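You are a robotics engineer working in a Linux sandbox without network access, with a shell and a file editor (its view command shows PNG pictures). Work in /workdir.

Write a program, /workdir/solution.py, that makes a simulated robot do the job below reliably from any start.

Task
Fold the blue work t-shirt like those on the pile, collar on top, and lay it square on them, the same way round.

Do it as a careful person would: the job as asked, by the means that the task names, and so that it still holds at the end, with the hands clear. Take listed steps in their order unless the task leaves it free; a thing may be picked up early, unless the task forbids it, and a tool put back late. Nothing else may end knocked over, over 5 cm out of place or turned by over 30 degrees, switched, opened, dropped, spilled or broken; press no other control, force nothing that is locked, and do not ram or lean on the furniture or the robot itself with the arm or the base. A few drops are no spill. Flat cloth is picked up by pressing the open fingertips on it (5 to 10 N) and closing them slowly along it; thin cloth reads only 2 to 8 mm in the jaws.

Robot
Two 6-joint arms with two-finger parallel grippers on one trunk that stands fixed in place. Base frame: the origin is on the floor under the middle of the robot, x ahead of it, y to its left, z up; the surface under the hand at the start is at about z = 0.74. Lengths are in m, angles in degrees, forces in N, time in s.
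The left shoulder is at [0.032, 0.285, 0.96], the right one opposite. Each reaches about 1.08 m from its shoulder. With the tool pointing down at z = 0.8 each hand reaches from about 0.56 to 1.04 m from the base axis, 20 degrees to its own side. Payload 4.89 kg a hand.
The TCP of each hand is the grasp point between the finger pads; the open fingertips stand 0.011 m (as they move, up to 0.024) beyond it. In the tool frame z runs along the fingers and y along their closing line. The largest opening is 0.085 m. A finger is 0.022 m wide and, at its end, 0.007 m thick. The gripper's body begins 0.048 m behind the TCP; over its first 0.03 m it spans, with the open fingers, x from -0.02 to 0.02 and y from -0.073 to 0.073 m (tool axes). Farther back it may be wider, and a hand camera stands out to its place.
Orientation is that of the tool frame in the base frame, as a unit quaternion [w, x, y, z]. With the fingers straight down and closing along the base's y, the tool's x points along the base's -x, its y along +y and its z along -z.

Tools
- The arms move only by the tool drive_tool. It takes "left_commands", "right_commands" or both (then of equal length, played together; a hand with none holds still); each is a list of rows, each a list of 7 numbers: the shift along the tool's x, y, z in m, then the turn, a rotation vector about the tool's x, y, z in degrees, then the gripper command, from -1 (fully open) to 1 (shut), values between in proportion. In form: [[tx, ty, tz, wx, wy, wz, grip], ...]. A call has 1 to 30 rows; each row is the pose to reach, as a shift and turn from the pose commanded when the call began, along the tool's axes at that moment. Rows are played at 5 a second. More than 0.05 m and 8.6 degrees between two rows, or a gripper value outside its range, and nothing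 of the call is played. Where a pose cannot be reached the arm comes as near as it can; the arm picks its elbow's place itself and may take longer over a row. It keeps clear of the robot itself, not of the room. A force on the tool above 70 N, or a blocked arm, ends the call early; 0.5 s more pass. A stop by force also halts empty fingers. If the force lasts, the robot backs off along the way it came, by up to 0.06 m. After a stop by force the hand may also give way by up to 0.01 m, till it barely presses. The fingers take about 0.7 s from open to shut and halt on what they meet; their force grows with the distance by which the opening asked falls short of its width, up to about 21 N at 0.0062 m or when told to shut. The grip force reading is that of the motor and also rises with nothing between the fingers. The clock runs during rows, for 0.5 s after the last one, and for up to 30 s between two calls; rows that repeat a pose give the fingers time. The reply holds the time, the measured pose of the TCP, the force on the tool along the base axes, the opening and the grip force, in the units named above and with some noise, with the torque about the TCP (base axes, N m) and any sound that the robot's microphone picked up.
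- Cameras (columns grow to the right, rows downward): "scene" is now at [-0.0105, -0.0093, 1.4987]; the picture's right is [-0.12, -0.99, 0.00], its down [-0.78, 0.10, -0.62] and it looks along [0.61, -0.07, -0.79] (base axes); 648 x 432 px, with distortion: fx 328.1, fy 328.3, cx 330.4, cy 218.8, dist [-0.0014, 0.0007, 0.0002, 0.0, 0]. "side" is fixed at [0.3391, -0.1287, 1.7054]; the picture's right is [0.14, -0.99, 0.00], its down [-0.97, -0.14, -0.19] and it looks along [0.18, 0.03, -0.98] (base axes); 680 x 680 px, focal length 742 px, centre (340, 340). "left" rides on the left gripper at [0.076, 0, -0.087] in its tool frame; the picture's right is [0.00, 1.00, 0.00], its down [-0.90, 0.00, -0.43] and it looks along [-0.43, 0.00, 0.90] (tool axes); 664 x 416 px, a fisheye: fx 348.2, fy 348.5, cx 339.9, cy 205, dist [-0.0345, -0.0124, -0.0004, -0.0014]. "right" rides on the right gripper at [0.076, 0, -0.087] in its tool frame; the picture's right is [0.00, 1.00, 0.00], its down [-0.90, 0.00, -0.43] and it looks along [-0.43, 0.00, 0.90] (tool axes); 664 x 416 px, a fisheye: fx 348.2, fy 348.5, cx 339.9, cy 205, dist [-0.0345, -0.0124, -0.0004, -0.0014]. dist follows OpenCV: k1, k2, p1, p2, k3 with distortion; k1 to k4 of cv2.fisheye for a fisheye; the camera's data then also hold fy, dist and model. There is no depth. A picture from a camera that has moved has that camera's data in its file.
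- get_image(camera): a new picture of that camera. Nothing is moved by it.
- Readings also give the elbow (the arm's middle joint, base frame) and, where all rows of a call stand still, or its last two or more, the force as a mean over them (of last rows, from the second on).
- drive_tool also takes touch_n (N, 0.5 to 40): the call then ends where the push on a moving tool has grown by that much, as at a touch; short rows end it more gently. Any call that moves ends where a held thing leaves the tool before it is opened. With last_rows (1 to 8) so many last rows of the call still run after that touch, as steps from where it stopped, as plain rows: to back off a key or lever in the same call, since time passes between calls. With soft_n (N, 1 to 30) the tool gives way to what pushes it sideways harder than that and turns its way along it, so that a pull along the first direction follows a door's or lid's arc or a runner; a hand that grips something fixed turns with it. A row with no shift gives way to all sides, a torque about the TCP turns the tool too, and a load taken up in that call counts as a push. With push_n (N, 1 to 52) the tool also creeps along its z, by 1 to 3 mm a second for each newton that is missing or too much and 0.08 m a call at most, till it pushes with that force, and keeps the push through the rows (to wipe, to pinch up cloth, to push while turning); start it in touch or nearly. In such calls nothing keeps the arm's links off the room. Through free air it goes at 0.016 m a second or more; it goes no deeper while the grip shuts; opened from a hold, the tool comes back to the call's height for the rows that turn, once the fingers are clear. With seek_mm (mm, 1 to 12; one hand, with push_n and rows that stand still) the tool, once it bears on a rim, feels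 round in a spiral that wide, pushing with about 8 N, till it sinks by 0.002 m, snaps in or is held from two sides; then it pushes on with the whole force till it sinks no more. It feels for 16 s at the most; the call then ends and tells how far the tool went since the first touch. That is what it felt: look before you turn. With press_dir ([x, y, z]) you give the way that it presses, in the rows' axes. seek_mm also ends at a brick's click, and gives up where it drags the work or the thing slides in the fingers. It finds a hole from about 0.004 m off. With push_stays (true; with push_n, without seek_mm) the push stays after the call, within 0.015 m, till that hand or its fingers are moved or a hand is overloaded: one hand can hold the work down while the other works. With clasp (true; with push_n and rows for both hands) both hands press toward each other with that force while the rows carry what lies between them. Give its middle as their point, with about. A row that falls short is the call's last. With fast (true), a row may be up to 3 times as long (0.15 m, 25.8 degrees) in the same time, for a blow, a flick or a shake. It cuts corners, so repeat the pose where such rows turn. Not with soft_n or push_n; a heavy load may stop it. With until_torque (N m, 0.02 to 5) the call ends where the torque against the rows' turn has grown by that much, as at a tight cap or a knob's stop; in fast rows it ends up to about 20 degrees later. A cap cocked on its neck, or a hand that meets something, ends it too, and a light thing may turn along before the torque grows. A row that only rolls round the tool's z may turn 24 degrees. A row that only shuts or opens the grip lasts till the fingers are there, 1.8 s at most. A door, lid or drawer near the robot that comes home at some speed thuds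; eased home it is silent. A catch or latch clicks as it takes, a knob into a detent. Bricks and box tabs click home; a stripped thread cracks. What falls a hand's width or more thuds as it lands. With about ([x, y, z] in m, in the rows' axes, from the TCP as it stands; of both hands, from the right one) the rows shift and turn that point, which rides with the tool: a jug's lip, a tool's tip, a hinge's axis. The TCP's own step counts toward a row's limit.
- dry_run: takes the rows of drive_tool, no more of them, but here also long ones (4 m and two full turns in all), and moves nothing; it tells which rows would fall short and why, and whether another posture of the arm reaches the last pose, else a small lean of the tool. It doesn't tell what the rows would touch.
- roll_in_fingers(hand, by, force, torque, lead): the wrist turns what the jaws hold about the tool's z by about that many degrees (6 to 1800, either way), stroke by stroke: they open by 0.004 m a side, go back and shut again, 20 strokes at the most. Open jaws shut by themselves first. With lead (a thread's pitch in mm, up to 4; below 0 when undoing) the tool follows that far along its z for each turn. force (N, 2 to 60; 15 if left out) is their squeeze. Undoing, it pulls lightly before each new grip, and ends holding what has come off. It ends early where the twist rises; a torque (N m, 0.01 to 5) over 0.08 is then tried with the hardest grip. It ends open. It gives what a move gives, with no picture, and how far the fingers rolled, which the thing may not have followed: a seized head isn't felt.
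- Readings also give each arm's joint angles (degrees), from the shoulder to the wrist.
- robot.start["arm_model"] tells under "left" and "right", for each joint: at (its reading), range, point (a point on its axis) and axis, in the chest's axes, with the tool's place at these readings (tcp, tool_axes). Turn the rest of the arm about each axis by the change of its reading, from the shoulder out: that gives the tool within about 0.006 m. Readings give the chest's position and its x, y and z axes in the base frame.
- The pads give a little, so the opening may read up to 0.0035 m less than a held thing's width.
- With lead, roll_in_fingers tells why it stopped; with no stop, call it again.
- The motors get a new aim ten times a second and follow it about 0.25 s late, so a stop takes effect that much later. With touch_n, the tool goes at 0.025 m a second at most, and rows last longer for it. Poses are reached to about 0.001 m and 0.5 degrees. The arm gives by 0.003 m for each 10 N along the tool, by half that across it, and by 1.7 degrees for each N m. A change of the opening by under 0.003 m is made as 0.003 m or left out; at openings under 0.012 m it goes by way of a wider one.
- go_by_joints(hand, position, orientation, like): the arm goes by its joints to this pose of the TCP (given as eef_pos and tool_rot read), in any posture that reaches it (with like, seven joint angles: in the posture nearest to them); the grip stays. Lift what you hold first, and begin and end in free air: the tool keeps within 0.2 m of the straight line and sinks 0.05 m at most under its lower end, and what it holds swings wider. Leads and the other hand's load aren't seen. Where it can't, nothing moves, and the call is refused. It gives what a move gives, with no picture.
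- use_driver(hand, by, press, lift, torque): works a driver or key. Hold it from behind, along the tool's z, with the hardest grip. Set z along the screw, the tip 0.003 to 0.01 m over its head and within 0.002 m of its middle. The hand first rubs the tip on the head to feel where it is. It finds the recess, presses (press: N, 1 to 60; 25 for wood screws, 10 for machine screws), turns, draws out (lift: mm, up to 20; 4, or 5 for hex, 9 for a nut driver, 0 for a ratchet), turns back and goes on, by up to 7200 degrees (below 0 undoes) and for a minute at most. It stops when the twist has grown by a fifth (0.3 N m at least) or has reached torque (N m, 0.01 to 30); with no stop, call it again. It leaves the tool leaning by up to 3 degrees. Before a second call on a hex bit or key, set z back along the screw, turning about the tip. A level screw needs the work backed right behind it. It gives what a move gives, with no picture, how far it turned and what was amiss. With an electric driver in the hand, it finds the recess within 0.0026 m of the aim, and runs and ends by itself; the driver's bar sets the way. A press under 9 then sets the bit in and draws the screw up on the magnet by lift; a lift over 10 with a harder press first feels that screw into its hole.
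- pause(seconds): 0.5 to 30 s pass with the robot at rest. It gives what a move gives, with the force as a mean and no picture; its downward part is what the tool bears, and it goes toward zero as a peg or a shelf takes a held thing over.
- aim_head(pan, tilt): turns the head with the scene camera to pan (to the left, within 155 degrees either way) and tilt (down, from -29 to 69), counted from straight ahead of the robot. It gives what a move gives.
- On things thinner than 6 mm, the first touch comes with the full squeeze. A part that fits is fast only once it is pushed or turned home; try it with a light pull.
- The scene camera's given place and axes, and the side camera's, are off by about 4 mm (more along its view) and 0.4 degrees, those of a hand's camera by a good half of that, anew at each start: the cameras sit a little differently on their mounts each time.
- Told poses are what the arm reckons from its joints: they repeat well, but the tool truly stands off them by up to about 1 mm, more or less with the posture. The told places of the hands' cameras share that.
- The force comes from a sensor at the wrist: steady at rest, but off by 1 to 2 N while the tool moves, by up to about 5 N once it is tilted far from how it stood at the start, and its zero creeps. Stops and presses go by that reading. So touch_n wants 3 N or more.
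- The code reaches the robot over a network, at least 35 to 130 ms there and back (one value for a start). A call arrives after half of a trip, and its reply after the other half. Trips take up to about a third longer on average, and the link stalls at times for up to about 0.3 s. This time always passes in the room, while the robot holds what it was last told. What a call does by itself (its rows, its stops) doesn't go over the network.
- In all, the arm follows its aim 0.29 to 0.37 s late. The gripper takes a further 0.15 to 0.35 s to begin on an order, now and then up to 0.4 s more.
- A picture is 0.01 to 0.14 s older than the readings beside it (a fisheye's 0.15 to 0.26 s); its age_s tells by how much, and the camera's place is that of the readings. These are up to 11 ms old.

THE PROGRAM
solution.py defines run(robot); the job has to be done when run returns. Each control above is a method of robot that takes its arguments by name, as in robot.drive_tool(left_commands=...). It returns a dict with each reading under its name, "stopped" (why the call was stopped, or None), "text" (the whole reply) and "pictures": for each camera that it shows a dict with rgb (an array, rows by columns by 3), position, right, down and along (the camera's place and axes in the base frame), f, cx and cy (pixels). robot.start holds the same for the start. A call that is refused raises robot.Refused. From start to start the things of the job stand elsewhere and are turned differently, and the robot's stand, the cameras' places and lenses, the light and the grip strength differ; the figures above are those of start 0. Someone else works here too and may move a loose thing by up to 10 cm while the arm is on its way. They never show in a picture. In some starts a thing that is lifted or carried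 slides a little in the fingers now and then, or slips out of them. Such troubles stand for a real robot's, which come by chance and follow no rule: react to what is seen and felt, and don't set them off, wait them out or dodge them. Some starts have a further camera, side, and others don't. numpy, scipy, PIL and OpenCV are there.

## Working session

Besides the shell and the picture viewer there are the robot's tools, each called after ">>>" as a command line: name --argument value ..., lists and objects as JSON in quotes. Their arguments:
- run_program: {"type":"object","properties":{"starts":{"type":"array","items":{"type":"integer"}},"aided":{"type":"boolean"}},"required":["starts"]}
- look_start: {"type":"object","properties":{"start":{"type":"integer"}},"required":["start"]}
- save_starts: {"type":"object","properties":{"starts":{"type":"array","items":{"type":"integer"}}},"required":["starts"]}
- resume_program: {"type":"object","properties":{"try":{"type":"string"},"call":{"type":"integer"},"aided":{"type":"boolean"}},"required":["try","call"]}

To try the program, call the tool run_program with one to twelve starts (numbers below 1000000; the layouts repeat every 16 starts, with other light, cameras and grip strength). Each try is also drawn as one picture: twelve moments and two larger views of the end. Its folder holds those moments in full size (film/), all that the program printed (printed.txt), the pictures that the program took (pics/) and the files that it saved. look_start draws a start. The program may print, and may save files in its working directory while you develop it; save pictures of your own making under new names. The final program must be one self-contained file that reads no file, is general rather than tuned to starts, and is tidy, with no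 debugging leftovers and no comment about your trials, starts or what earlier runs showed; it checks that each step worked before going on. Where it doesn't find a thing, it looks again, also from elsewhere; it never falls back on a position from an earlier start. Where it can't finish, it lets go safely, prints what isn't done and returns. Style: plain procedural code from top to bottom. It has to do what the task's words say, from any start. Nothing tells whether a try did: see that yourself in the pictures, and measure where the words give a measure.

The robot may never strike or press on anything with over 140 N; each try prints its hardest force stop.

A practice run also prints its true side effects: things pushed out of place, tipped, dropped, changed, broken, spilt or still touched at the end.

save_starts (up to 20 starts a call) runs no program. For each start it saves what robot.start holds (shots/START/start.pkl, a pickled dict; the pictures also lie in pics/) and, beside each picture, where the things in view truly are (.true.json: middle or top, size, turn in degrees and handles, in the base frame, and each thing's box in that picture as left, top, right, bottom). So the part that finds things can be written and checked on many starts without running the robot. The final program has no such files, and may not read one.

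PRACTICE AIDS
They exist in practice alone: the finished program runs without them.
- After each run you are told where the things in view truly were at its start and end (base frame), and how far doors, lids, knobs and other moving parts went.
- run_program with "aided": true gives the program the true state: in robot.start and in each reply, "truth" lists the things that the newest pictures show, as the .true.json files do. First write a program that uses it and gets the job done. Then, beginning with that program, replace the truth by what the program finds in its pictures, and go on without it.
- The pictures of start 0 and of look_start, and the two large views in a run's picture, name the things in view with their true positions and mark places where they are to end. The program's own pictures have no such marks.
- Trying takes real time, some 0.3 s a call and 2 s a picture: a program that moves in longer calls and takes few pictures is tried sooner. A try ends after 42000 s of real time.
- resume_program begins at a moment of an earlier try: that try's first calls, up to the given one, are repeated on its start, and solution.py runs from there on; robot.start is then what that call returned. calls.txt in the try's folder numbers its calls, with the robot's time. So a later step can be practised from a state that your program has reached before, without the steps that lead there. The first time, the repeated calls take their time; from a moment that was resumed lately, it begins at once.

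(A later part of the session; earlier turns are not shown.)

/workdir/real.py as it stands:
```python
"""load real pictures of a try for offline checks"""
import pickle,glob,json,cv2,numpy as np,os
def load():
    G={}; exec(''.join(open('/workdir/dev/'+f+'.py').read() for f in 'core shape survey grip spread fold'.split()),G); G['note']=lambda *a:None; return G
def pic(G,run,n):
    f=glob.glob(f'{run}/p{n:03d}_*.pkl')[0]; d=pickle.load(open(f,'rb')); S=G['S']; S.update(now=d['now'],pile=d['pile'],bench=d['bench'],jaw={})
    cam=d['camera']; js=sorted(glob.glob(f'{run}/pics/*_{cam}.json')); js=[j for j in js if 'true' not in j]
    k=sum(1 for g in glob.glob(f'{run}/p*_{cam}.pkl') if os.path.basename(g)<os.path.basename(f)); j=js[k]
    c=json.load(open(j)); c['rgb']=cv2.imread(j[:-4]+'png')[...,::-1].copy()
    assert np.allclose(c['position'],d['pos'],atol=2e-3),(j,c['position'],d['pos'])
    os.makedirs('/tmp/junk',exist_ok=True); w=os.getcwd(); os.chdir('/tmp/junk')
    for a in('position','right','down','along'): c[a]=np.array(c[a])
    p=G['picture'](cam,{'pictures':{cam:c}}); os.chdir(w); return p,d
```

```bash
cd /workdir && ls runs/014_start1 runs/017_start1 runs/020_start9; ls sim; cat mont.py crop.py; cat sim/r5.py; cat sim/r1.py
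```

```text
runs/014_start1:
calls.txt
d001_tip.png
d002_blunt.png
d003_hem_lay.png
d004_collar.png
d005_nocollar.png
d006_head_trouble.png
d007_side_trouble.png
film.png
log.txt
p001_scene.pkl
p002_left.pkl
p003_right.pkl
p004_scene.pkl
p005_scene.pkl
p006_right.pkl
p007_scene.pkl
p008_right.pkl
p009_right.pkl
p010_scene.pkl
p011_scene.pkl
p012_left.pkl
p013_scene.pkl
p014_scene.pkl
p015_right.pkl
p016_scene.pkl
p017_scene.pkl
p018_left.pkl
p019_right.pkl
p020_scene.pkl
p021_scene.pkl
p022_right.pkl
p023_right.pkl
p024_scene.pkl
p025_right.pkl
p026_left.pkl
p027_scene.pkl
p028_left.pkl
p029_right.pkl
p030_scene.pkl
p031_scene.pkl
p032_left.pkl
p033_scene.pkl
p034_left.pkl
p035_scene.pkl
p036_scene.pkl
p037_left.pkl
p038_scene.pkl
p039_left.pkl
p040_scene.pkl
p041_scene.pkl
p042_left.pkl
p043_scene.pkl
p044_left.pkl
p045_scene.pkl
printed.txt
solution.py

runs/017_start1:
calls.txt
d001_tip.png
d002_tip.png
d003_tip.png
d004_tip.png
d005_hem.png
d006_tip.png
d007_head_trouble.png
d008_side_trouble.png
film.png
log.txt
p001_scene.pkl
p002_left.pkl
p003_right.pkl
p004_scene.pkl
p005_scene.pkl
p006_right.pkl
p007_scene.pkl
p008_right.pkl
p009_right.pkl
p010_scene.pkl
p011_scene.pkl
p012_left.pkl
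p013_scene.pkl
p014_scene.pkl
p015_right.pkl
p016_scene.pkl
p017_scene.pkl
p018_left.pkl
p019_scene.pkl
p020_scene.pkl
p021_right.pkl
p022_scene.pkl
p023_scene.pkl
p024_left.pkl
p025_scene.pkl
p026_scene.pkl
p027_left.pkl
p028_right.pkl
p029_scene.pkl
p030_left.pkl
p031_right.pkl
p032_scene.pkl
p033_scene.pkl
p034_left.pkl
p035_scene.pkl
p036_scene.pkl
p037_right.pkl
p038_scene.pkl
printed.txt
solution.py

runs/020_start9:
calls.txt
d001_flat.png
d002_pulled.png
d003_rolled.png
d004_left_near.png
d005_right_near.png
d006_strip.png
d007_left_hem.png
d008_right_hem.png
d009_packet.png
d010_left_pinched.png
d011_right_pinched.png
d012_head_over.png
d013_side_over.png
d014_left_over.png
d015_right_over.png
d016_head_down.png
d017_side_down.png
d018_left_down.png
d019_right_down.png
d020_left_free.png
d021_right_free.png
d022_onpile.png
d023_head_end.png
d024_side_end.png
film.png
log.txt
p001_right.pkl
p002_left.pkl
p003_right.pkl
p004_left.pkl
p005_scene.pkl
p006_scene.pkl
p007_left.pkl
p008_right.pkl
p009_right.pkl
p010_left.pkl
p011_right.pkl
p012_left.pkl
p013_left.pkl
p014_right.pkl
p015_left.pkl
p016_right.pkl
p017_right.pkl
p018_left.pkl
p019_right.pkl
p020_left.pkl
p021_right.pkl
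p022_scene.pkl
p023_left.pkl
p024_right.pkl
p025_scene.pkl
p026_left.pkl
p027_right.pkl
p028_left.pkl
p029_right.pkl
p030_right.pkl
p031_right.pkl
p032_scene.pkl
printed.txt
solution.py
bot.py
c1.py
c2.py
cloth.py
e1.py
e2.py
e3.py
e4.py
e5.py
e6.py
ex.py
jit.py
r1.py
r2.py
r3.py
r4.py
r5.py
rig.py
import sys,glob,cv2,numpy as np,os
def mont(files,out,cols=3,w=640):
    ims=[]
    for f in files:
        im=cv2.imread(f); s=w/im.shape[1]; im=cv2.resize(im,None,fx=s,fy=s,interpolation=cv2.INTER_AREA if s<1 else cv2.INTER_CUBIC)
        cv2.putText(im,os.path.basename(f)[:-4],(5,18),0,0.6,(0,0,255),2); ims.append(im)
    rows=[]
    for a in range(0,len(ims),cols):
        r=ims[a:a+cols]; h=max(i.shape[0] for i in r)
        row=np.zeros((h,w*cols,3),'u1')
        for k,i in enumerate(r): row[:i.shape[0],k*w:k*w+i.shape[1]]=i[:,:w]
        rows.append(row)
    cv2.imwrite(out,np.vstack(rows))
if __name__=='__main__':
    cols=int(sys.argv[1]); w=int(sys.argv[2]); mont(sys.argv[3:],'v/m0.png',cols,w)
import sys,glob,cv2,numpy as np,os,re
from real import *
# crop.py RUN K n1 n2 ... : metric top views (1 mm/px) of pictures around the cloth
G=load(); ims=[]; a=sys.argv[1:]; W=int(os.environ.get('W',660)); C=int(os.environ.get('C',3)); Z=float(os.environ.get('Z',0.746)); SZ=float(os.environ.get('SZ',0.4))
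for spec in a[1:]:
    k,n=map(int,spec.split(':')[:2]); p,d=pic(G,f'runs/{a[0]}_start{k}',n)
    c=np.array(d['truth']['centre'][:2]) if len(spec.split(':'))<3 else np.array(eval(spec.split(':')[2])); steps=np.linspace(SZ,-SZ,W); sx=steps[W//6:W-W//6] if not os.environ.get('SQ') else steps
    area=c+np.stack(np.meshgrid(sx,steps,indexing='ij'),-1); u,v,ok=G['project'](p,G['level'](area,Z))
    im=cv2.remap(p['rgb'][...,::-1].copy(),u.astype('f4'),v.astype('f4'),cv2.INTER_CUBIC); im=(255*(im/255.)**0.7).astype('u1')
    for g in np.arange(-2,2,0.1):
        i=int((c[0]+sx[0]-g)/(2*SZ)*W); j=int((c[1]+SZ-g)/(2*SZ)*W)
        if 0<=i<len(im): cv2.line(im,(0,i),(8,i),(0,0,255),1); cv2.putText(im,f'{g:.1f}',(10,i+4),0,0.35,(0,0,255),1)
        if 0<=j<W: cv2.line(im,(j,len(im)-8),(j,len(im)),(0,0,255),1); cv2.putText(im,f'{g:.1f}',(j-10,len(im)-10),0,0.35,(0,0,255),1)
    cv2.putText(im,f"{spec} {d['camera']} t={d['now']['time_s']:.0f}",(40,15),0,0.5,(0,0,255),1,cv2.LINE_AA); ims.append(im)
while len(ims)%C: ims.append(ims[0]*0)
cv2.imwrite('v/m0.png',np.vstack([np.hstack(ims[i:i+C]) for i in range(0,len(ims),C)]))
from bot import *
import traceback
def one(seed):
    G,b,S=prepare(seed); t0=time.time()
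    def spread():
        G['withdraw'](G['HANDS']); top=max(G['left_end'](S['pile'])+0.06,min(-0.28,S['bench']['left']-0.76))
        c=b.c; a,d=c.U[:,0].copy(),c.U[:,1]; z=np.full(len(a),T+0.0013); h=0.14
        m=a>h; z[m]+=0.003; a[m]=2*h-a[m]
        x=max(G['lay_start']()+0.14,S['bench']['front']+0.03)+0.372; c.X[:,0]=x+a; c.X[:,1]=top+d; c.X[:,2]=z; c.V[:]=0; c.still=0; b.idle(1); S['shirt']=np.array([x,top+0.3])
        r=G['inspect_side'](np.array([x,top,90.]))
        return np.array([x,top,90.]),r[1],r[2],r[3]
    G['spread_out']=spread
    if len(sys.argv)>1 and '=' in sys.argv[1]: hook(G,'pile_in_reach',before=lambda *a:S.update(eval(sys.argv[1].replace('=',':'))))
    for n in ('inspect_strip','inspect_packet',): hook(G,n,after=lambda r,*a,n=n:b.snap(n,size=0.75,px=240))
    try: G['run'](b)
    except Exception: b.warn.insert(0,traceback.format_exc()[-400:])
    tr=[l[:200] for l in open('log.txt') if l.startswith(('TROUBLE','pile goal','hem [','hem plans','packet','no grasp'))]
    b.snap('end',b.pile[:2],0.75,240); b.film+=b.film[-1:]*3; return b.film[:4],f'{seed} t={b.t:.0f} real={time.time()-t0:.0f} {score(b)} home {(b.pile-b.home).round(3)} {b.warn[:2]} {tr}'
batch(one,[int(a) for a in sys.argv[1:] if '=' not in a],-8)
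from bot import *
import traceback
def one(seed):
    G,b,S=prepare(seed); t0=time.time()
    for n in ('lay_end','inspect_side'): hook(G,n,after=lambda r,*a,n=n:b.snap(n,size=1.0,px=250))
    for n in ('inspect_strip','inspect_packet'): hook(G,n,after=lambda r,*a,n=n:b.snap(n,size=0.75,px=250))
    try: G['run'](b)
    except Exception: b.warn.insert(0,traceback.format_exc()[-400:])
    b.snap('end',b.pile[:2],0.6,250); return b.film[-8:],f'{seed} t={b.t:.0f} lays={S["lays"]} real={time.time()-t0:.0f} {score(b)} {b.warn[:2]}'
batch(one,[int(a) for a in sys.argv[1:]],8)
```

```bash
cd /workdir && for k in 0 1 2 3 5 6 7 8 9 11 13 14; do echo "== 017 $k"; grep -E "^(hanging|hem\?|side|TROUBLE|tips)" runs/017_start$k/log.txt | cut -c1-170; ls runs/017_start$k | grep '^d0' | tr '\n' ' '; echo; done
```

```text
== 017 0
tips [(-139, 70), (-117, 31), (175, 85), (-160, 32), (156, 69), (-91, 17), (-69, 26), (-10, 91), (1, 119), (-24, 27), (132, 18), (112, 15), (89, 27), (62, 48), (18, 20), 
hanging 0.632 0 0.0
hanging 0.284 63 0.603
hanging 0.54 0 0.412
hanging 0.492 0 0.646
hanging 0.5 219 0.647
hem? 0.368 0.003 0.027
hanging 0.632 0 0.361
hanging 0.408 0 0.605
side [0.832, -0.332, 72.406] guess [0.782, -0.28, 90.0] faults [1.053, -4.428, 0.272, -1.466] face False
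hanging 0.708 0 0.0
hanging 0.512 243 0.738
TROUBLE the shirt could not be spread out
d001_tip.png d002_tip.png d003_tip.png d004_hem.png d005_collar.png d006_rough.png d007_tip.png d008_head_trouble.png d009_side_trouble.png 
== 017 1
tips [(-136, 64), (-115, 28), (-151, 31), (180, 79), (162, 70), (-85, 14), (-60, 29), (-2, 84), (137, 21), (6, 114), (120, 8), (91, 27), (62, 41), (25, 25), (9, -20)]
hanging 0.688 0 0.0
hanging 0.396 0 0.697
hanging 0.528 104 0.56
hanging 0.624 0 0.582
hanging 0.424 60 0.794
hanging 0.548 0 0.74
hem? 0.367 0.002 0.012
tips [(-133, 75), (-71, 93), (-123, 6), (-115, 7), (-106, 8), (-96, 9), (-88, 3), (-82, 3), (-68, 14), (-75, 5), (1, 50), (13, 57), (128, 5), (123, 9), (-17, 5), (115, 5)
hanging 0.816 0 0.0
hanging 0.432 60 0.823
TROUBLE the shirt could not be spread out
d001_tip.png d002_tip.png d003_tip.png d004_tip.png d005_hem.png d006_tip.png d007_head_trouble.png d008_side_trouble.png 
== 017 2
tips [(-123, 68), (-167, 76), (-141, 23), (174, 62), (-74, 18), (-49, 25), (149, 20), (10, 87), (-30, 14), (18, 110), (102, 27), (72, 32), (35, 18), (18, -22)]
hanging 0.688 0 0.0
hanging 0.344 0 0.679
hanging 0.644 2 0.44
hem? 0.39 0.007 0.022
hanging 0.636 190 0.404
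hanging 0.312 0 0.738
hanging 0.38 0 0.69
hanging 0.704 0 0.471
hanging 0.42 87 0.63
side [0.821, -0.262, 81.393] guess [0.772, -0.26, 90.0] faults [0.913, -4.61, 0.949, -0.717] face True
hanging 0.62 0 0.0
hanging 0.464 3 0.64
TROUBLE the shirt could not be spread out
d001_tip.png d002_hem.png d003_tip.png d004_tip.png d005_tip.png d006_collar.png d007_rough.png d008_tip.png d009_head_trouble.png d010_side_trouble.png 
== 017 3
tips [(-150, 67), (-128, 25), (165, 81), (-166, 30), (-103, 15), (-85, 26), (146, 73), (-19, 78), (-11, 94), (-10, 109), (120, 21), (101, 18), (8, 19), (79, 26), (54, 42)
hanging 0.7 0 0.0
hanging 0.404 0 0.686
hanging 0.524 10 0.587
hanging 0.628 0 0.562
hanging 0.42 0 0.818
hanging 0.512 0 0.717
hem? 0.468 0.002 0.009
hanging 0.62 226 0.475
hanging 0.508 0 0.667
side [0.912, -0.162, 83.982] guess [0.893, -0.175, 90.0] faults [0.463, -1.068, 0.3, -0.501] face False
TROUBLE the shirt was not laid on the pile
d001_tip.png d002_tip.png d003_tip.png d004_tip.png d005_hem.png d006_collar.png d007_flat.png d008_pulled.png d009_rolled.png d010_strip.png d011_chest.png d012_head_chest.png d013_side_chest.png d014_packet.png d015_head_trouble.png d016_side_trouble.png 
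== 017 5
tips [(-140, 63), (-159, 34), (174, 82), (157, 69), (-85, 16), (-66, 26), (-9, 81), (2, 117), (133, 24), (-43, 9), (110, 14), (86, 28), (19, 27), (62, 45), (5, -22)]
hanging 0.744 0 0.0
hanging 0.36 0 0.712
hanging 0.704 0 0.456
hem? 0.396 0.003 0.029
hanging 0.684 176 0.408
hanging 0.492 0 0.662
side [0.73, -0.222, 75.236] guess [0.73, -0.261, 90.0] faults [0.272, -4.977, 0.231, -1.23] face False
hanging 0.736 0 0.0
hanging 0.464 152 0.737
hanging 0.596 0 0.543
TROUBLE the shirt could not be spread out
d001_tip.png d002_hem.png d003_collar.png d004_rough.png d005_tip.png d006_tip.png d007_head_trouble.png d008_side_trouble.png 
== 017 6
tips [(-143, 62), (172, 82), (-162, 31), (154, 76), (-96, 15), (-69, 28), (-12, 80), (-51, 13), (-3, 114), (130, 23), (86, 32), (107, 9), (16, 18), (57, 42), (3, -25)]
hanging 0.712 0 0.0
hanging 0.392 0 0.703
hanging 0.552 119 0.557
hem? 0.37 0.003 0.016
hanging 0.632 0 0.372
hanging 0.368 0 0.717
hanging 0.632 216 0.47
hanging 0.428 0 0.776
hanging 0.636 226 0.566
TROUBLE the shirt could not be spread out
d001_tip.png d002_hem.png d003_tip.png d004_tip.png d005_tip.png d006_tip.png d007_tip.png d008_head_trouble.png d009_side_trouble.png 
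== 017 7
tips [(-136, 66), (180, 80), (-152, 30), (160, 70), (-90, 15), (-63, 28), (-4, 86), (136, 22), (-47, 10), (4, 107), (117, 15), (95, 26), (65, 49), (22, 19), (8, -28)]
hanging 0.632 49 0.0
hanging 0.388 53 0.608
hanging 0.616 0 0.522
hem? 0.447 0.003 0.01
hanging 0.668 223 0.463
hanging 0.524 0 0.644
side [0.782, -0.349, 84.384] guess [0.782, -0.363, 90.0] faults [0.427, -1.258, 0.139, -0.468] face False
hanging 0.796 0 0.0
hanging 0.432 36 0.785
TROUBLE the shirt could not be spread out
d001_tip.png d002_hem.png d003_collar.png d004_rough.png d005_tip.png d006_head_trouble.png d007_side_trouble.png 
== 017 8
tips [(-124, 65), (-168, 79), (-143, 22), (175, 65), (-69, 17), (-52, 29), (151, 23), (10, 86), (-34, 14), (17, 106), (103, 28), (68, 29), (41, 28), (18, -25)]
hanging 0.756 0 0.0
hanging 0.5 229 0.72
hanging 0.516 0 0.714
hem? 0.45 0.003 0.014
hanging 0.864 0 0.0
hanging 0.368 0 0.808
hanging 0.868 0 0.0
hanging 0.34 0 0.809
hanging 0.428 0 0.575
TROUBLE the shirt could not be spread out
d001_tip.png d002_hem.png d003_tip.png d004_tip.png d005_tip.png d006_head_trouble.png d007_side_trouble.png 
== 017 9
tips [(-136, 64), (-180, 79), (-151, 27), (162, 70), (-88, 15), (-66, 24), (136, 28), (-4, 85), (6, 114), (-41, 8), (-21, 21), (115, 13), (94, 28), (66, 43), (23, 25), (9
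hanging 0.772 0 0.0
hanging 0.476 252 0.761
hem? 0.378 0.003 0.033
hanging 0.644 0 0.417
hanging 0.44 65 0.788
hanging 0.624 0 0.574
hanging 0.504 24 0.72
hem? 0.46 0.004 0.012
hanging 0.604 0 0.479
hanging 0.484 97 0.659
side [0.801, -0.279, 83.231] guess [0.787, -0.28, 90.0] faults [0.704, 0.185, 0.054, -0.564] face True
hanging 0.48 0 0.666
side [0.801, -0.27, 88.496] guess [0.787, -0.28, 90.0] faults [0.591, 0.476, 0.429, -0.125] face False
TROUBLE the pile cannot be made out
d001_hem.png d002_tip.png d003_tip.png d004_tip.png d005_hem.png d006_collar.png d007_front.png d008_flat.png d009_pulled.png d010_rolled.png d011_strip.png d012_chest.png d013_head_chest.png d014_side_chest.png d015_packet.png d016_head_over.png d017_side_over.png d018_left_over.png d019_right_over.png d020_head_down.png d021_side_down.png d022_onpile.png d023_head_trouble.png d024_side_trouble.png 
== 017 11
tips [(-122, 62), (-166, 84), (-139, 30), (176, 66), (-78, 17), (-66, 15), (-50, 30), (152, 23), (10, 85), (18, 107), (134, 7), (-26, 11), (101, 32), (77, 31), (39, 26), 
hanging 0.708 1 0.0
hanging 0.428 0 0.742
hanging 0.512 26 0.631
hem? 0.432 0.003 0.014
hanging 0.712 0 0.0
hanging 0.316 0 0.723
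hanging 0.704 0 0.324
hanging 0.42 51 0.8
hanging 0.56 0 0.581
hanging 0.504 0 0.698
hem? 0.461 0.002 0.011
TROUBLE the shirt could not be spread out
d001_tip.png d002_hem.png d003_tip.png d004_tip.png d005_tip.png d006_tip.png d007_hem.png d008_head_trouble.png d009_side_trouble.png 
== 017 13
tips [(-139, 67), (-121, 30), (176, 81), (-158, 26), (158, 74), (-94, 14), (-72, 24), (-63, 23), (-6, 79), (2, 119), (133, 25), (115, 9), (88, 26), (62, 44), (19, 19), (6
hanging 0.796 0 0.0
hanging 0.328 0 0.7
hanging 0.756 0 0.0
hanging 0.4 56 0.75
hanging 0.648 0 0.501
hanging 0.5 0 0.727
hem? 0.46 0.003 0.015
hanging 0.6 0 0.46
hanging 0.508 75 0.648
side [0.792, -0.189, 82.79] guess [0.766, -0.195, 90.0] faults [0.749, -1.225, 0.325, -0.601] face True
hanging 0.536 0 0.682
side [0.805, -0.183, 91.954] guess [0.782, -0.195, 90.0] faults [0.633, -1.589, 1.52, 0.163] face False
TROUBLE the sides were not folded
d001_tip.png d002_tip.png d003_tip.png d004_hem.png d005_collar.png d006_front.png d007_flat.png d008_head_trouble.png d009_side_trouble.png 
== 017 14
tips [(-132, 66), (-177, 85), (-149, 31), (-109, 24), (165, 70), (-89, 16), (-58, 26), (141, 25), (-1, 85), (9, 111), (-36, 9), (123, 14), (-15, 20), (92, 25), (70, 44), 
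hanging 0.784 0 0.0
hanging 0.304 0 0.786
hanging 0.628 62 0.43
hanging 0.452 0 0.755
hanging 0.604 242 0.581
hanging 0.492 0 0.706
hem? 0.462 0.004 0.017
hanging 0.636 228 0.463
hanging 0.512 0 0.653
side [0.854, -0.28, 86.367] guess [0.838, -0.28, 90.0] faults [0.597, -0.337, 0.072, -0.303] face False
d001_tip.png d002_tip.png d003_tip.png d004_tip.png d005_hem.png d006_collar.png d007_flat.png d008_pulled.png d009_rolled.png d010_strip.png d011_chest.png d012_head_chest.png d013_side_chest.png d014_packet.png d015_head_over.png d016_side_over.png d017_left_over.png d018_right_over.png d019_head_down.png d020_side_down.png d021_onpile.png d022_head_end.png d023_side_end.png 
```

```bash
cd /workdir && python3 - <<'E'
import cv2,glob,numpy as np
ims=[]
for k in (1,3,6,7):
    for r in ('014','017'):
        for n in ('d001','d002'):
            f=glob.glob(f'runs/{r}_start{k}/{n}*')[0]; im=cv2.imread(f)[20:380,100:520].copy(); im=(255*(im/255.)**0.7).astype('u1')
            cv2.putText(im,f'{r} {k} {f.split("/")[-1]}',(5,15),0,0.5,(0,0,255),1); ims.append(im)
cv2.imwrite('v/m0.png',np.vstack([np.hstack(ims[i:i+4]) for i in range(0,16,4)]))
E
for k in 1 3 6 7; do echo "== 014 $k"; grep -E "^(hanging|blunt|target)" runs/014_start$k/log.txt | head -12| cut -c1-170; done
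```

```text
== 014 1
target right [0.454, 0.054] [0.998, -0.067] 0.02 -> [0.473, 0.053] [0.999, -0.051]
hanging 0.732 0 0.0
target left [0.594, 0.23] [0.0, -1.0] 0.045 -> [0.585, 0.223] [0.016, -1.0]
hanging 0.412 0 0.71
target right [0.445, 0.371] [1.0, 0.0] 0.045 -> [0.457, 0.373] [0.949, 0.316]
hanging 0.544 123 0.572
target left [0.533, 0.466] [0.707, -0.707] 0.045 -> [0.532, 0.448] [0.701, -0.713]
target right [0.501, 0.087] [0.707, 0.707] 0.045 -> [0.509, 0.097] [0.618, 0.786]
hanging 0.588 0 0.372
target right [0.501, 0.422] [0.94, 0.342] 0 -> [0.473, 0.412] [0.94, 0.342]
hanging 0.376 0 0.63
target right [0.61, 0.309] [0.448, -0.894] 0.02 -> [0.621, 0.291] [0.323, -0.946]
== 014 3
target right [0.712, 0.144] [0.959, -0.282] 0.02 -> [0.729, 0.14] [0.946, -0.323]
hanging 0.736 0 0.0
target left [0.725, 0.134] [0.0, -1.0] 0.045 -> [0.725, 0.123] [-0.117, -0.993]
hanging 0.444 0 0.704
target right [0.721, 0.195] [1.0, 0.0] 0.045 -> [0.729, 0.197] [0.948, 0.318]
hanging 0.536 116 0.559
target left [0.846, 0.382] [0.707, -0.707] 0.045 -> [0.848, 0.371] [0.465, -0.885]
target right [0.742, -0.068] [0.707, 0.707] 0.045 -> [0.782, -0.062] [0.574, 0.819]
hanging 0.632 0 0.478
target right [0.7, 0.232] [0.94, 0.342] 0 -> [0.686, 0.225] [0.94, 0.342]
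hanging 0.416 0 0.727
target right [0.728, -0.064] [0.403, 0.915] 0 -> [0.735, -0.048] [0.403, 0.915]
== 014 6
target right [0.479, 0.11] [0.977, -0.211] 0.02 -> [0.495, 0.108] [0.969, -0.245]
hanging 0.72 0 0.0
target left [0.594, 0.24] [0.0, -1.0] 0.045 -> [0.578, 0.229] [0.027, -1.0]
hanging 0.396 0 0.69
target right [0.442, 0.304] [1.0, 0.0] 0.045 -> [0.451, 0.313] [0.959, 0.282]
hanging 0.528 0 0.557
target left [0.528, 0.471] [0.707, -0.707] 0.045 -> [0.532, 0.47] [0.549, -0.836]
target right [0.496, 0.036] [0.707, 0.707] 0.045 -> [0.492, 0.045] [0.678, 0.735]
hanging 0.6 0 0.465
target right [0.461, 0.364] [0.94, 0.342] 0 -> [0.453, 0.361] [0.94, 0.342]
hanging 0.492 85 0.643
target right [0.686, -0.055] [0.029, 1.0] 0.02 -> [0.688, -0.027] [-0.573, 0.82]
== 014 7
target right [0.485, -0.498] [0.991, -0.134] 0.02 -> [0.503, -0.5] [0.987, -0.16]
hanging 0.644 47 0.0
target left [0.568, -0.019] [0.0, -1.0] 0.045 -> [0.575, -0.045] [0.005, -1.0]
hanging 0.44 202 0.605
target right [0.486, -0.072] [1.0, 0.0] 0.045 -> [0.494, -0.09] [0.951, 0.31]
hanging 0.564 0 0.564
target left [0.484, 0.207] [0.707, -0.707] 0.045 -> [0.492, 0.186] [0.762, -0.647]
target right [0.519, -0.249] [0.707, 0.707] 0.045 -> [0.53, -0.253] [0.634, 0.773]
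hanging 0.648 187 0.468
target right [0.488, 0.201] [0.866, 0.5] 0 -> [0.512, 0.213] [0.866, 0.5]
hanging 0.56 0 0.625
target left [0.587, 0.296] [0.707, -0.707] 0.045 -> [0.604, 0.287] [0.715, -0.7]
```

View /workdir/v/m0.png

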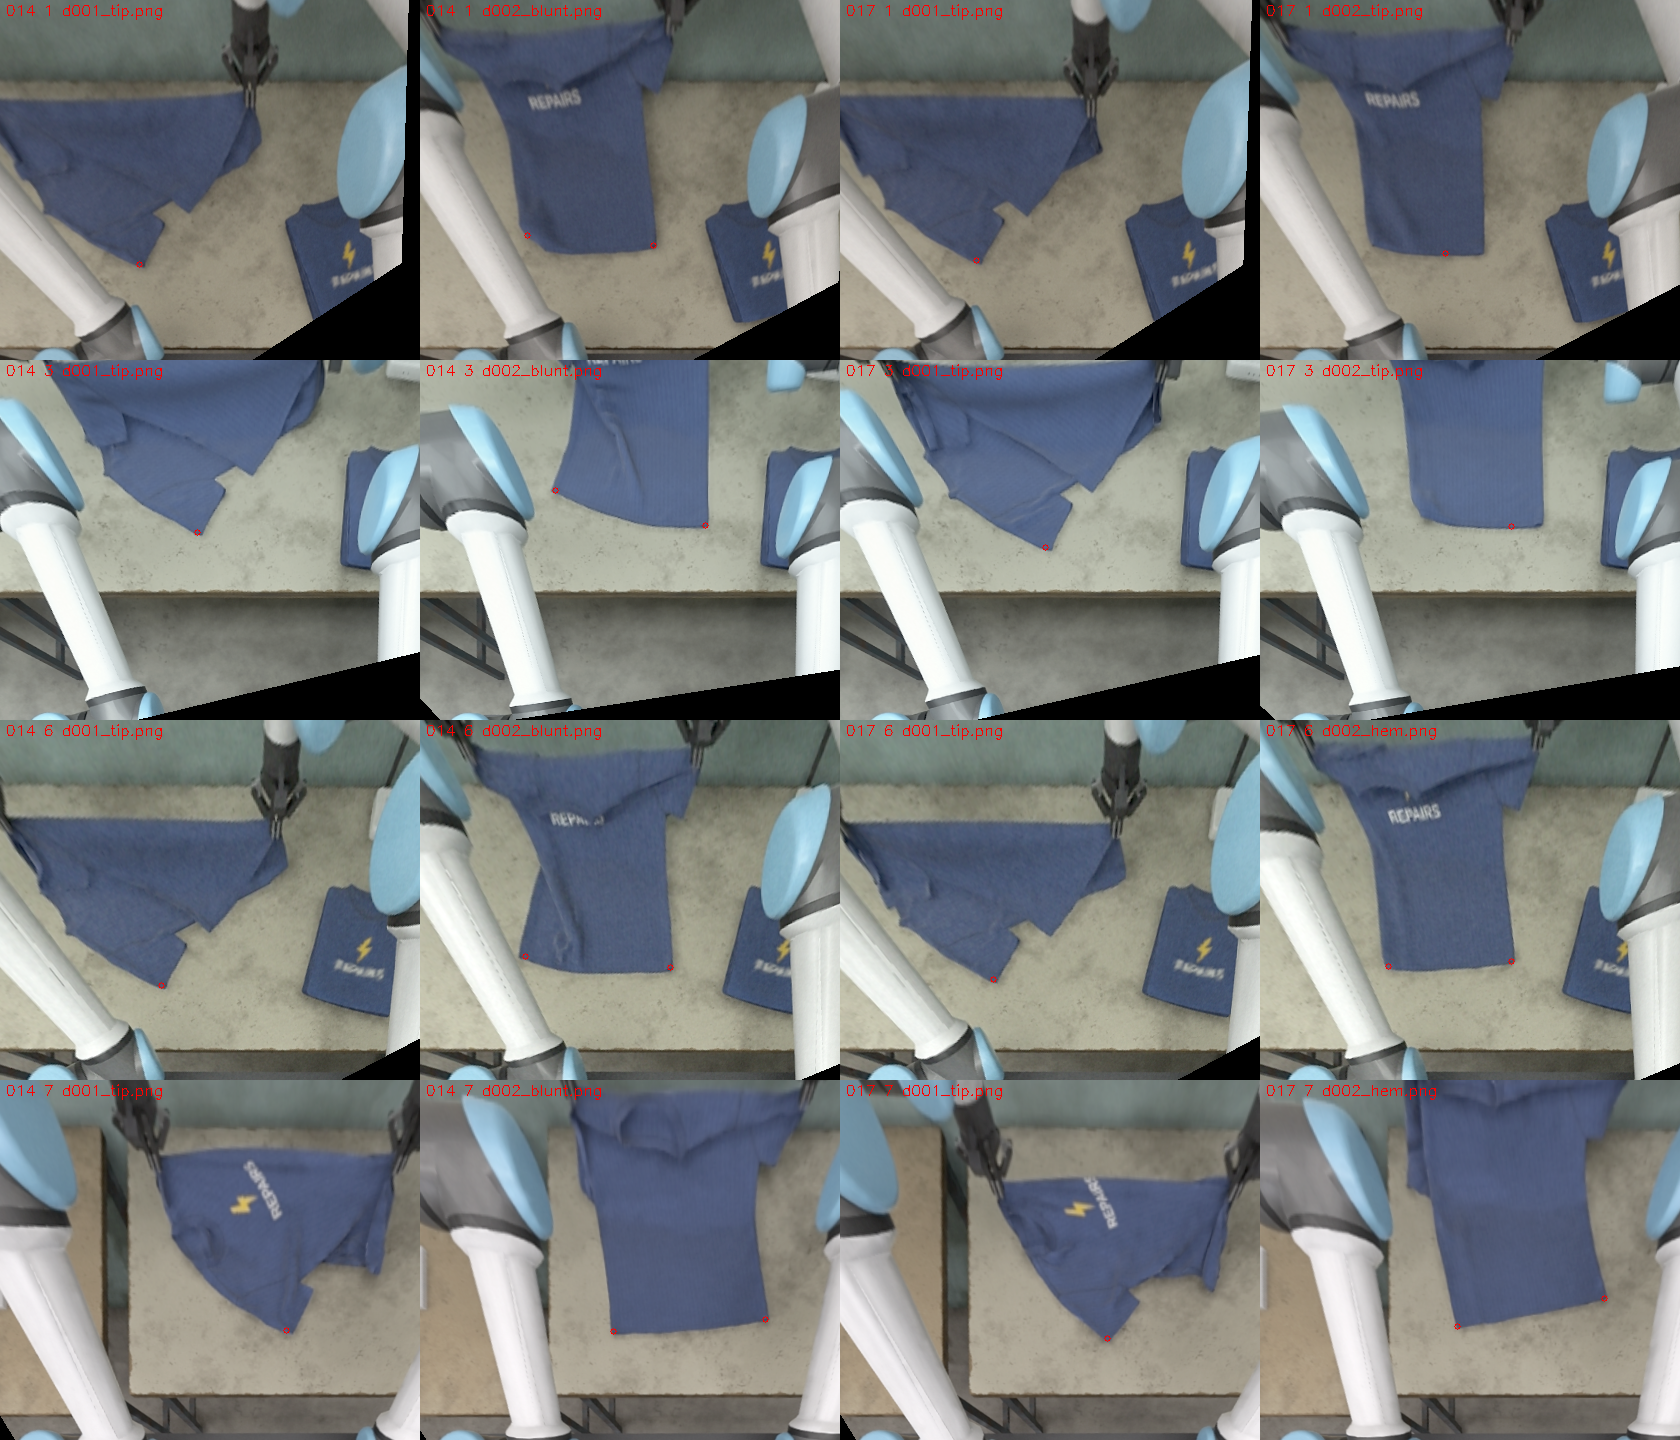

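```bash
cd /workdir && cat > tops.py <<'E'
import cv2,glob,numpy as np,sys,os
ims=[]; C=int(os.environ.get('C',4))
for spec in sys.argv[1:]:
    r,k,n=spec.split(':')
    for f in sorted(glob.glob(f'runs/{r}_start{k}/d{int(n):03d}*' if n.isdigit() else f'runs/{r}_start{k}/d*{n}.png')):
        im=cv2.imread(f)
        if im.shape[:2]!=(400,700): continue
        im=im[40:380,70:510].copy(); im=(255*(im/255.)**0.7).astype('u1')
        cv2.putText(im,f'{r} {k} {f.split("/")[-1][:-4]}',(5,15),0,0.5,(0,0,255),1); ims.append(im)
while len(ims)%C: ims.append(ims[0]*0)
out=np.vstack([np.hstack(ims[i:i+C]) for i in range(0,len(ims),C)])
if out.shape[1]>1800: out=cv2.resize(out,None,fx=1800/out.shape[1],fy=1800/out.shape[1],interpolation=cv2.INTER_AREA)
cv2.imwrite('v/m0.png',out)
E
python3 tops.py 017:0:4 017:0:5 017:0:6 017:1:5 017:5:2 017:5:3 017:5:4 014:1:3 017:2:2 017:2:3 017:6:2 017:6:3
```

```text
(no output)
```

View /workdir/v/m0.png

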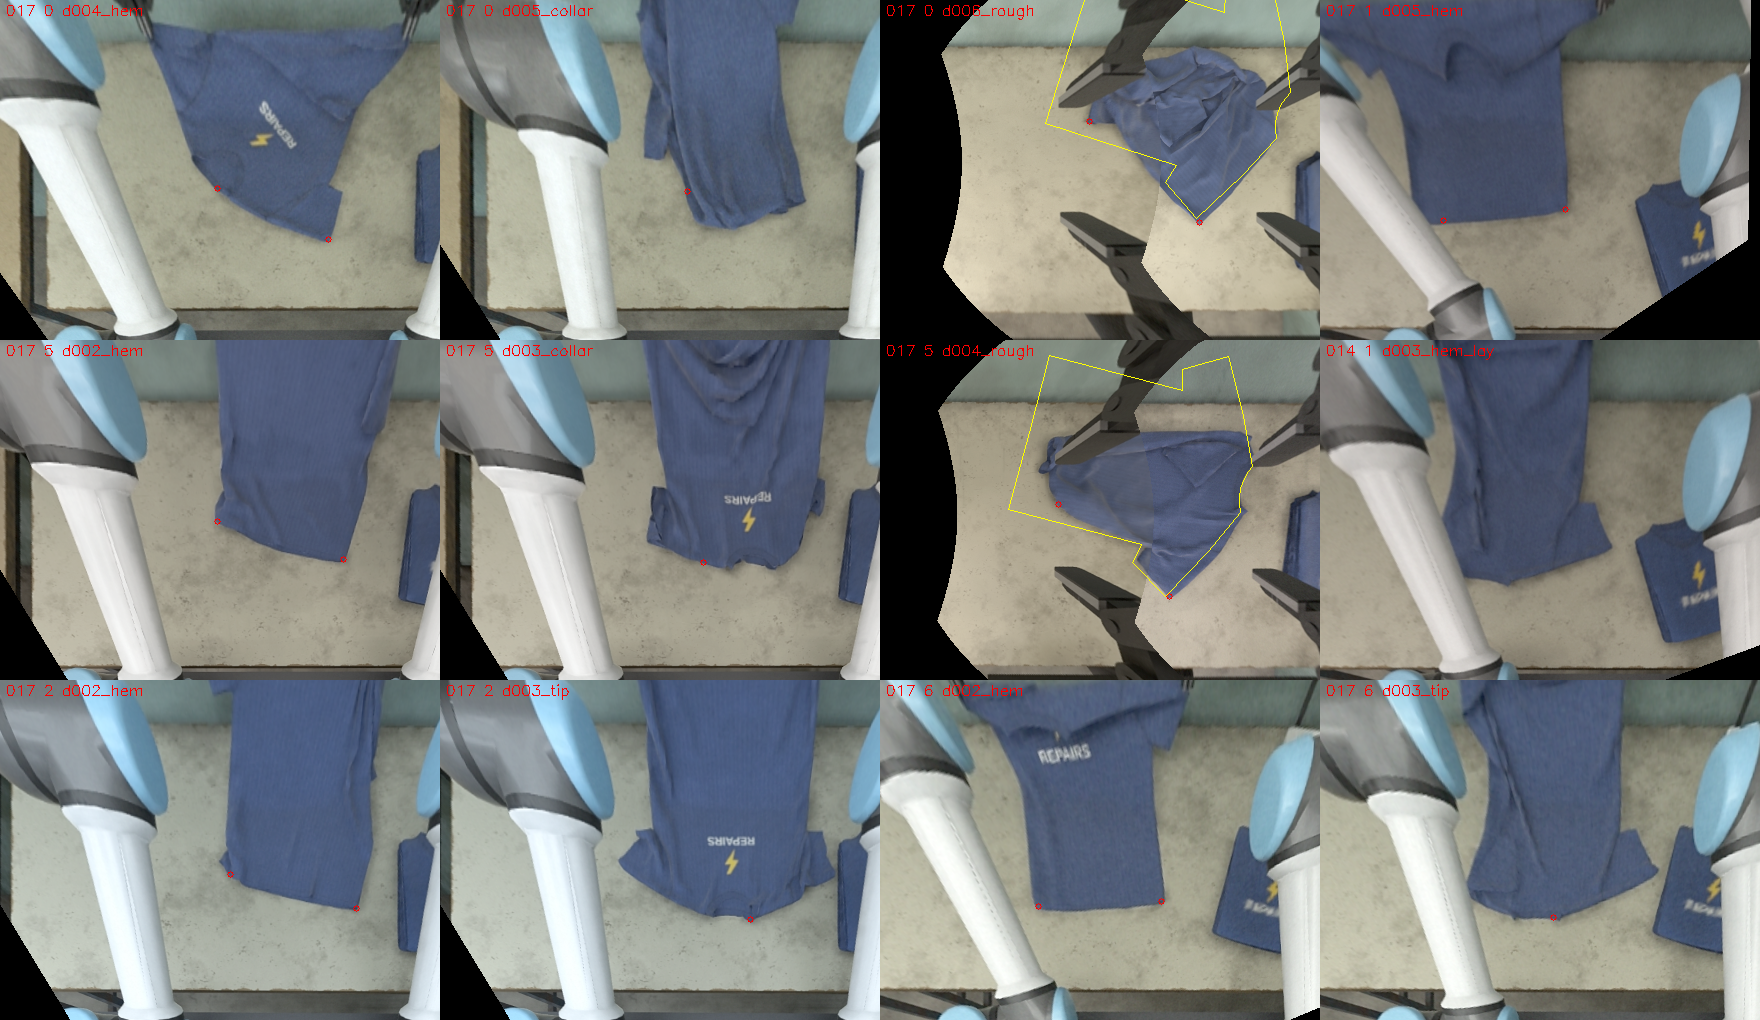

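```bash
cd /workdir && python3 - <<'E'
import re,glob,numpy as np
for f in sorted(glob.glob('runs/01[567]_*/log.txt')):
    L=open(f).read().split('\n')
    for i,l in enumerate(L):
        m=re.match(r'target right \[(.*?)\] \[(.*?)\] 0 -> \[(.*?)\]',l)
        if not m: continue
        j=max(k for k in range(i) if L[k].startswith('hanging')) if any(x.startswith('hanging') for x in L[:i]) else None
        if j is None or not 0.3<float(L[j].split()[-1])<0.53: continue
        t=[x for x in L[j:i] if x.startswith('t=')][0]
        p=[np.array(x.split(),float) for x in re.findall(r'[lr] \[(.*?)\]',t)]
        tr=[x for x in L[j:i] if 'truth' in x][0]
        print(f[5:16],L[j],'hands',p[0].round(2),p[1].round(2),'target',m.group(3),m.group(2),'dy',round(p[0][1]-eval(m.group(3))[1],3),tr[-60:])
E
grep -n "" runs/020_start9/log.txt | grep -v "truth\|pic " | cut -c1-230 | tail -75
```

```text
017_start0/ hanging 0.632 0 0.361 hands [0.97 0.18 0.96] [ 0.97 -0.18  0.96] target 0.607, 0.128 0.27, -0.963 dy 0.049 1], [0.976, -0.171, 0.933]] [0.962, 0.198, 0.907] 0.56 0.955
017_start13 hanging 0.6 0 0.46 hands [0.95 0.28 0.95] [ 0.95 -0.17  0.94] target 0.474, 0.199 0.966, -0.26 dy 0.086 .757], [0.54, 0.352, 0.757]] [0.436, 0.07, 0.742] 0.76 0.936
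017_start14 hanging 0.636 228 0.463 hands [1.08 0.23 0.94] [ 1.08 -0.23  0.93] target 0.571, 0.097 0.94, -0.342 dy 0.129 ], [0.689, -0.314, 0.756]] [0.576, -0.059, 0.742] 0.75 0.937
017_start2/ hanging 0.704 0 0.471 hands [0.96 0.23 1.06] [ 0.96 -0.23  1.06] target 0.62, 0.189 0.55, -0.835 dy 0.042 46], [0.716, 0.163, 0.746]] [0.528, 0.079, 0.742] 0.56 1.053
017_start3/ hanging 0.62 226 0.475 hands [1.09 0.32 1.04] [ 1.09 -0.15  1.04] target 0.697, 0.203 0.945, -0.326 dy 0.118 56], [0.797, -0.212, 0.773]] [0.69, 0.046, 0.742] 0.61 1.062
017_start5/ hanging 0.684 176 0.408 hands [0.91 0.2  1.07] [ 0.91 -0.2   1.08] target 0.509, 0.089 0.987, -0.162 dy 0.111 6], [0.69, -0.237, 0.741]] [0.507, -0.037, 0.749] 0.57 1.068
017_start7/ hanging 0.668 223 0.463 hands [1.   0.23 0.98] [ 0.99 -0.23  0.98] target 0.516, 0.16 0.917, -0.4 dy 0.071 1], [0.695, -0.234, 0.741]] [0.518, 0.002, 0.742] 0.66 0.976
017_start9/ hanging 0.604 0 0.479 hands [1.   0.23 0.93] [ 1.   -0.24  0.92] target 0.506, 0.162 0.905, -0.425 dy 0.072 754], [0.57, 0.291, 0.753]] [0.457, 0.015, 0.742] 0.78 0.917
1:pile goal [0.607, -0.438, -0.79]
2:t=214.3 n=3 real=1 | l [0.707 0.5   1.01 ] F[-0.8, 0.4, 0.2] w=0.0853 | r [ 0.708 -0.09   1.01 ] F[0.0, 0.2, -0.2] w=0.0847
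7:far edge [0.95, 0.054] 89.436 0.142
8:side [0.799, -0.272, 88.299] guess [0.787, -0.28, 90.0] faults [0.627, 0.519, 0.407, -0.142] face False
9:t=216.8 n=6 real=2 | l [0.577 0.424 0.882] F[-0.4, 0.6, 0.4] w=0.0452 | r [ 0.438 -0.083  0.881] F[0.1, 0.2, 0.2] w=0.0449
14:target right [0.438, -0.082] [1.0, -0.03] 0.04 -> [0.438, -0.083] [0.997, 0.078]
15:target left [0.576, 0.425] [0.686, -0.728] 0.04 -> [0.577, 0.425] [0.692, -0.722]
16:t=218.7 n=5 real=7 | l [0.597 0.405 0.766] F[-1.9, 0.0, 8.1] w=0.0303 | r [ 0.459 -0.082  0.766] F[-1.0, -0.8, 9.3] w=0.0296
17:t=220.9 n=5 real=22 | l [0.611 0.404 0.766] F[-4.4, 0.3, 12.7] w=0.0031 | r [ 0.474 -0.081  0.766] F[-3.2, -0.8, 15.4] w=0.0037
18:t=223.0 n=7 real=18 | l [0.413 0.415 0.773] F[-0.4, 0.0, 0.2] w=0.0031 | r [ 0.276 -0.082  0.772] F[0.7, 0.4, 0.1] w=0.0031
21:far fold [0.774, 0.069] 90.533 fit [0.601, -0.266, 88.299] flap 0.061 0.193
22:t=228.8 n=18 real=39 | l [0.511 0.418 0.783] F[-0.2, -0.5, 1.5] w=0.0031 | r [ 0.624 -0.078  0.782] F[-1.1, -0.8, 0.1] w=0.0031
25:near fold [0.468, 0.078] 89.605 short -0.001 -0.002
30:t=230.4 n=3 real=17 | l [0.549 0.417 0.776] F[-1.3, 0.0, 1.3] w=0.0031 | r [ 0.677 -0.077  0.777] F[-1.5, -0.8, -0.2] w=0.0031
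31:t=232.6 n=8 real=22 | l [0.603 0.418 0.833] F[-0.3, -0.4, 0.9] w=0.0299 | r [ 0.731 -0.077  0.834] F[-0.8, -0.5, -0.7] w=0.0303
32:t=234.9 n=5 real=2 | l [0.63  0.386 1.01 ] F[-0.8, 0.5, 0.6] w=0.0853 | r [ 0.634 -0.106  1.01 ] F[-0.5, 0.0, 0.4] w=0.0847
37:strip side 1 [(0.07, 0.162), (0.12, 0.156), (0.16, 0.157), (0.21, 0.158), (0.25, 0.157), (0.3, 0.156), (0.54, 0.155), (0.58, 0.155), (0.62, 0.152)]
38:strip side -1 [(0.07, -0.13), (0.12, -0.129), (0.16, -0.129), (0.21, -0.129), (0.25, -0.129), (0.3, -0.13), (0.53, -0.132), (0.57, -0.133), (0.6, -0.135)]
39:strip [0.62, -0.255, 90.045] length 0.684 width 0.287
40:hem plans [(-0.17, 'right')]
41:travel (2, 2) 0.012
42:t=238.3 n=10 real=2 | l [0.742 0.428 0.881] F[-0.8, 0.3, 0.1] w=0.0452 | r [0.496 0.429 0.882] F[0.6, 1.3, 1.0] w=0.0449
47:target right [0.511, 0.429] [0.001, -1.0] 0 -> [0.511, 0.43] [0.001, -1.0]
48:target left [0.741, 0.429] [0.001, -1.0] 0 -> [0.741, 0.425] [0.001, -1.0]
49:t=240.2 n=5 real=10 | l [0.741 0.407 0.767] F[-2.1, 0.7, 9.6] w=0.0309 | r [0.5   0.412 0.769] F[-0.2, 1.0, 9.4] w=0.0303
50:t=242.4 n=5 real=33 | l [0.742 0.394 0.768] F[-1.4, 3.3, 15.2] w=0.0024 | r [0.499 0.398 0.77 ] F[0.9, 3.6, 13.4] w=0.0037
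51:hem [0.627, 0.396] 0.289 pull 0.0 fold [0.627, 0.107]
52:t=248.3 n=25 real=64 | l [ 0.744 -0.175  0.783] F[-1.4, 0.9, 0.6] w=0.0024 | r [ 0.496 -0.174  0.78 ] F[1.0, 1.8, 2.2] w=0.0031
57:t=250.9 n=8 real=23 | l [ 0.742 -0.228  0.832] F[-1.2, 0.7, -0.1] w=0.0303 | r [ 0.495 -0.229  0.834] F[0.7, 0.8, 0.5] w=0.0303
58:t=253.3 n=4 real=6 | l [ 0.742 -0.227  0.832] F[-0.5, 0.6, -0.2] w=0.0303 | r [ 0.42  -0.401  1.05 ] F[-0.2, 0.4, 0.1] w=0.0452
59:t=255.7 n=9 real=1 | l [ 0.62  -0.165  1.12 ] F[-1.3, 0.2, 0.3] w=0.0853 | r [ 0.421 -0.4    1.05 ] F[0.4, 0.4, 0.0] w=0.0452
62:packet [0.621, -0.265, 90.96] [0.62, -0.255, 90.045] length 0.368 width 0.301
63:t=258.2 n=4 real=1 | l [ 0.62  -0.165  1.12 ] F[-0.8, 0.7, 0.2] w=0.0853 | r [ 0.444 -0.52   1.14 ] F[-0.4, 0.6, -0.1] w=0.0853
66:pile seen [0.613, -0.566, -14.56] 0.267 [([0.607, -0.564, 0.769], -14.0), ([0.622, -0.558, 0.749], -17.0)]
67:t=260.9 n=8 real=1 | l [ 0.62  -0.165  1.12 ] F[-0.5, 0.7, 0.3] w=0.0853 | r [ 0.565 -0.748  0.873] F[-0.3, -0.1, 0.6] w=0.0802
68:t=264.7 n=16 real=4 | l [ 0.62  -0.165  1.12 ] F[-0.5, 0.1, -0.5] w=0.0853 | r [ 0.617 -0.59   0.758] F[-0.3, -1.2, -0.4] w=0.0802
69:t=266.4 n=5 real=1 | l [ 0.62  -0.165  1.12 ] F[-0.3, 0.2, -0.3] w=0.0853 | r [ 0.618 -0.63   0.912] F[-0.2, 0.0, -0.2] w=0.0802
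70:t=268.8 n=9 real=1 | l [ 0.62  -0.165  1.12 ] F[-0.1, 0.8, 0.2] w=0.0853 | r [ 0.443 -0.44   1.14 ] F[0.2, 0.2, 0.0] w=0.0853
73:pile seen [0.615, -0.439, 1.219] 0.263 [([0.608, -0.437, 0.769], 2.0), ([0.625, -0.436, 0.749], -1.0)]
74:travel (2, 0) 0.047
75:t=274.8 n=25 real=3 | l [ 0.502 -0.246  0.876] F[-0.4, 0.8, 0.2] w=0.0704 | r [ 0.741 -0.242  0.877] F[-0.2, 0.2, 0.0] w=0.0704
80:target left [0.502, -0.246] [-0.017, 1.0] 0 -> [0.502, -0.239] [-0.017, 1.0]
81:target right [0.738, -0.242] [-0.017, 1.0] 0 -> [0.738, -0.239] [-0.017, 1.0]
82:t=276.6 n=5 real=11 | l [ 0.502 -0.201  0.762] F[-1.6, 1.9, 9.4] w=0.0717 | r [ 0.74  -0.201  0.764] F[-1.9, 0.9, 8.7] w=0.0717
83:t=279.0 n=5 real=42 | l [ 0.501 -0.169  0.77 ] F[-1.0, -0.4, 20.0] w=0.0211 | r [ 0.743 -0.167  0.774] F[-0.3, -0.7, 18.1] w=0.0112
84:last grip [0.62, -0.168] 0.237 0.271 deep 0.072
89:t=286.0 n=30 real=117 | l [ 0.41  -0.258  1.098] F[-0.3, 0.0, -1.2] w=0.0075 | r [ 0.47  -0.496  1.101] F[-0.2, 0.5, -0.6] w=0.0082
90:t=287.8 n=6 real=32 | l [ 0.403 -0.317  1.104] F[-0.1, -0.8, -0.5] w=0.0075 | r [ 0.408 -0.57   1.104] F[-0.4, 0.8, -0.8] w=0.0082
97:t=294.2 n=19 real=88 | l [ 0.688 -0.308  0.822] F[-1.8, -0.5, 3.2] w=0.0075 | r [ 0.697 -0.565  0.822] F[-2.4, 0.1, 5.1] w=0.0085
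104:t=297.9 n=8 real=28 | l [ 0.782 -0.302  0.871] F[-0.4, -0.1, -0.6] w=0.0347 | r [ 0.795 -0.562  0.873] F[0.0, -0.8, -0.2] w=0.0357
109:t=302.5 n=14 real=3 | l [0.42 0.62 1.05] F[-0.3, 0.4, 0.1] w=0.0449 | r [ 0.795 -0.562  0.873] F[0.1, -0.1, 0.0] w=0.0357
110:t=305.8 n=9 real=2 | l [0.42  0.62  1.051] F[-0.8, 0.7, 0.0] w=0.0449 | r [ 0.443 -0.443  1.138] F[-0.2, 0.0, -0.3] w=0.0853
113:t=309.0 n=8 real=2 | l [0.42 0.62 1.05] F[-0.5, 0.4, -0.2] w=0.0449 | r [ 0.61  -0.244  0.878] F[-1.0, 0.6, -0.2] w=0.0802
114:t=313.6 n=16 real=27 | l [0.42  0.621 1.05 ] F[-0.5, 0.4, 0.3] w=0.0449 | r [ 0.653 -0.41   0.766] F[-4.0, 6.8, 10.4] w=0.0819
115:   >> stopped in row 3 (right hand): the held thing left the tool; the commanded pose is now the measured one
116:t=314.7 n=5 real=2 | l [0.42 0.62 1.05] F[-0.7, 0.3, 0.0] w=0.0449 | r [ 0.661 -0.382  0.809] F[-1.0, 0.1, -0.5] w=0.0796
117:t=315.9 n=3 real=1 | l [0.42 0.62 1.05] F[-0.2, 0.2, -0.1] w=0.0449 | r [ 0.663 -0.373  0.916] F[-1.2, 0.4, -0.9] w=0.0796
118:t=318.4 n=9 real=1 | l [0.42 0.62 1.05] F[-0.2, 0.9, -0.2] w=0.0449 | r [ 0.448 -0.522  1.141] F[0.0, 0.6, -0.4] w=0.0853
121:pile seen [0.607, -0.563, -15.076] 0.315 [([0.606, -0.559, 0.769], -13.0), ([0.622, -0.555, 0.749], -14.0)]
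122:t=319.7 n=3 real=1 | l [0.42 0.62 1.05] F[-0.3, 0.8, 0.0] w=0.0449 | r [ 0.42  -0.401  1.05 ] F[-0.3, -0.4, 0.3] w=0.0452
```

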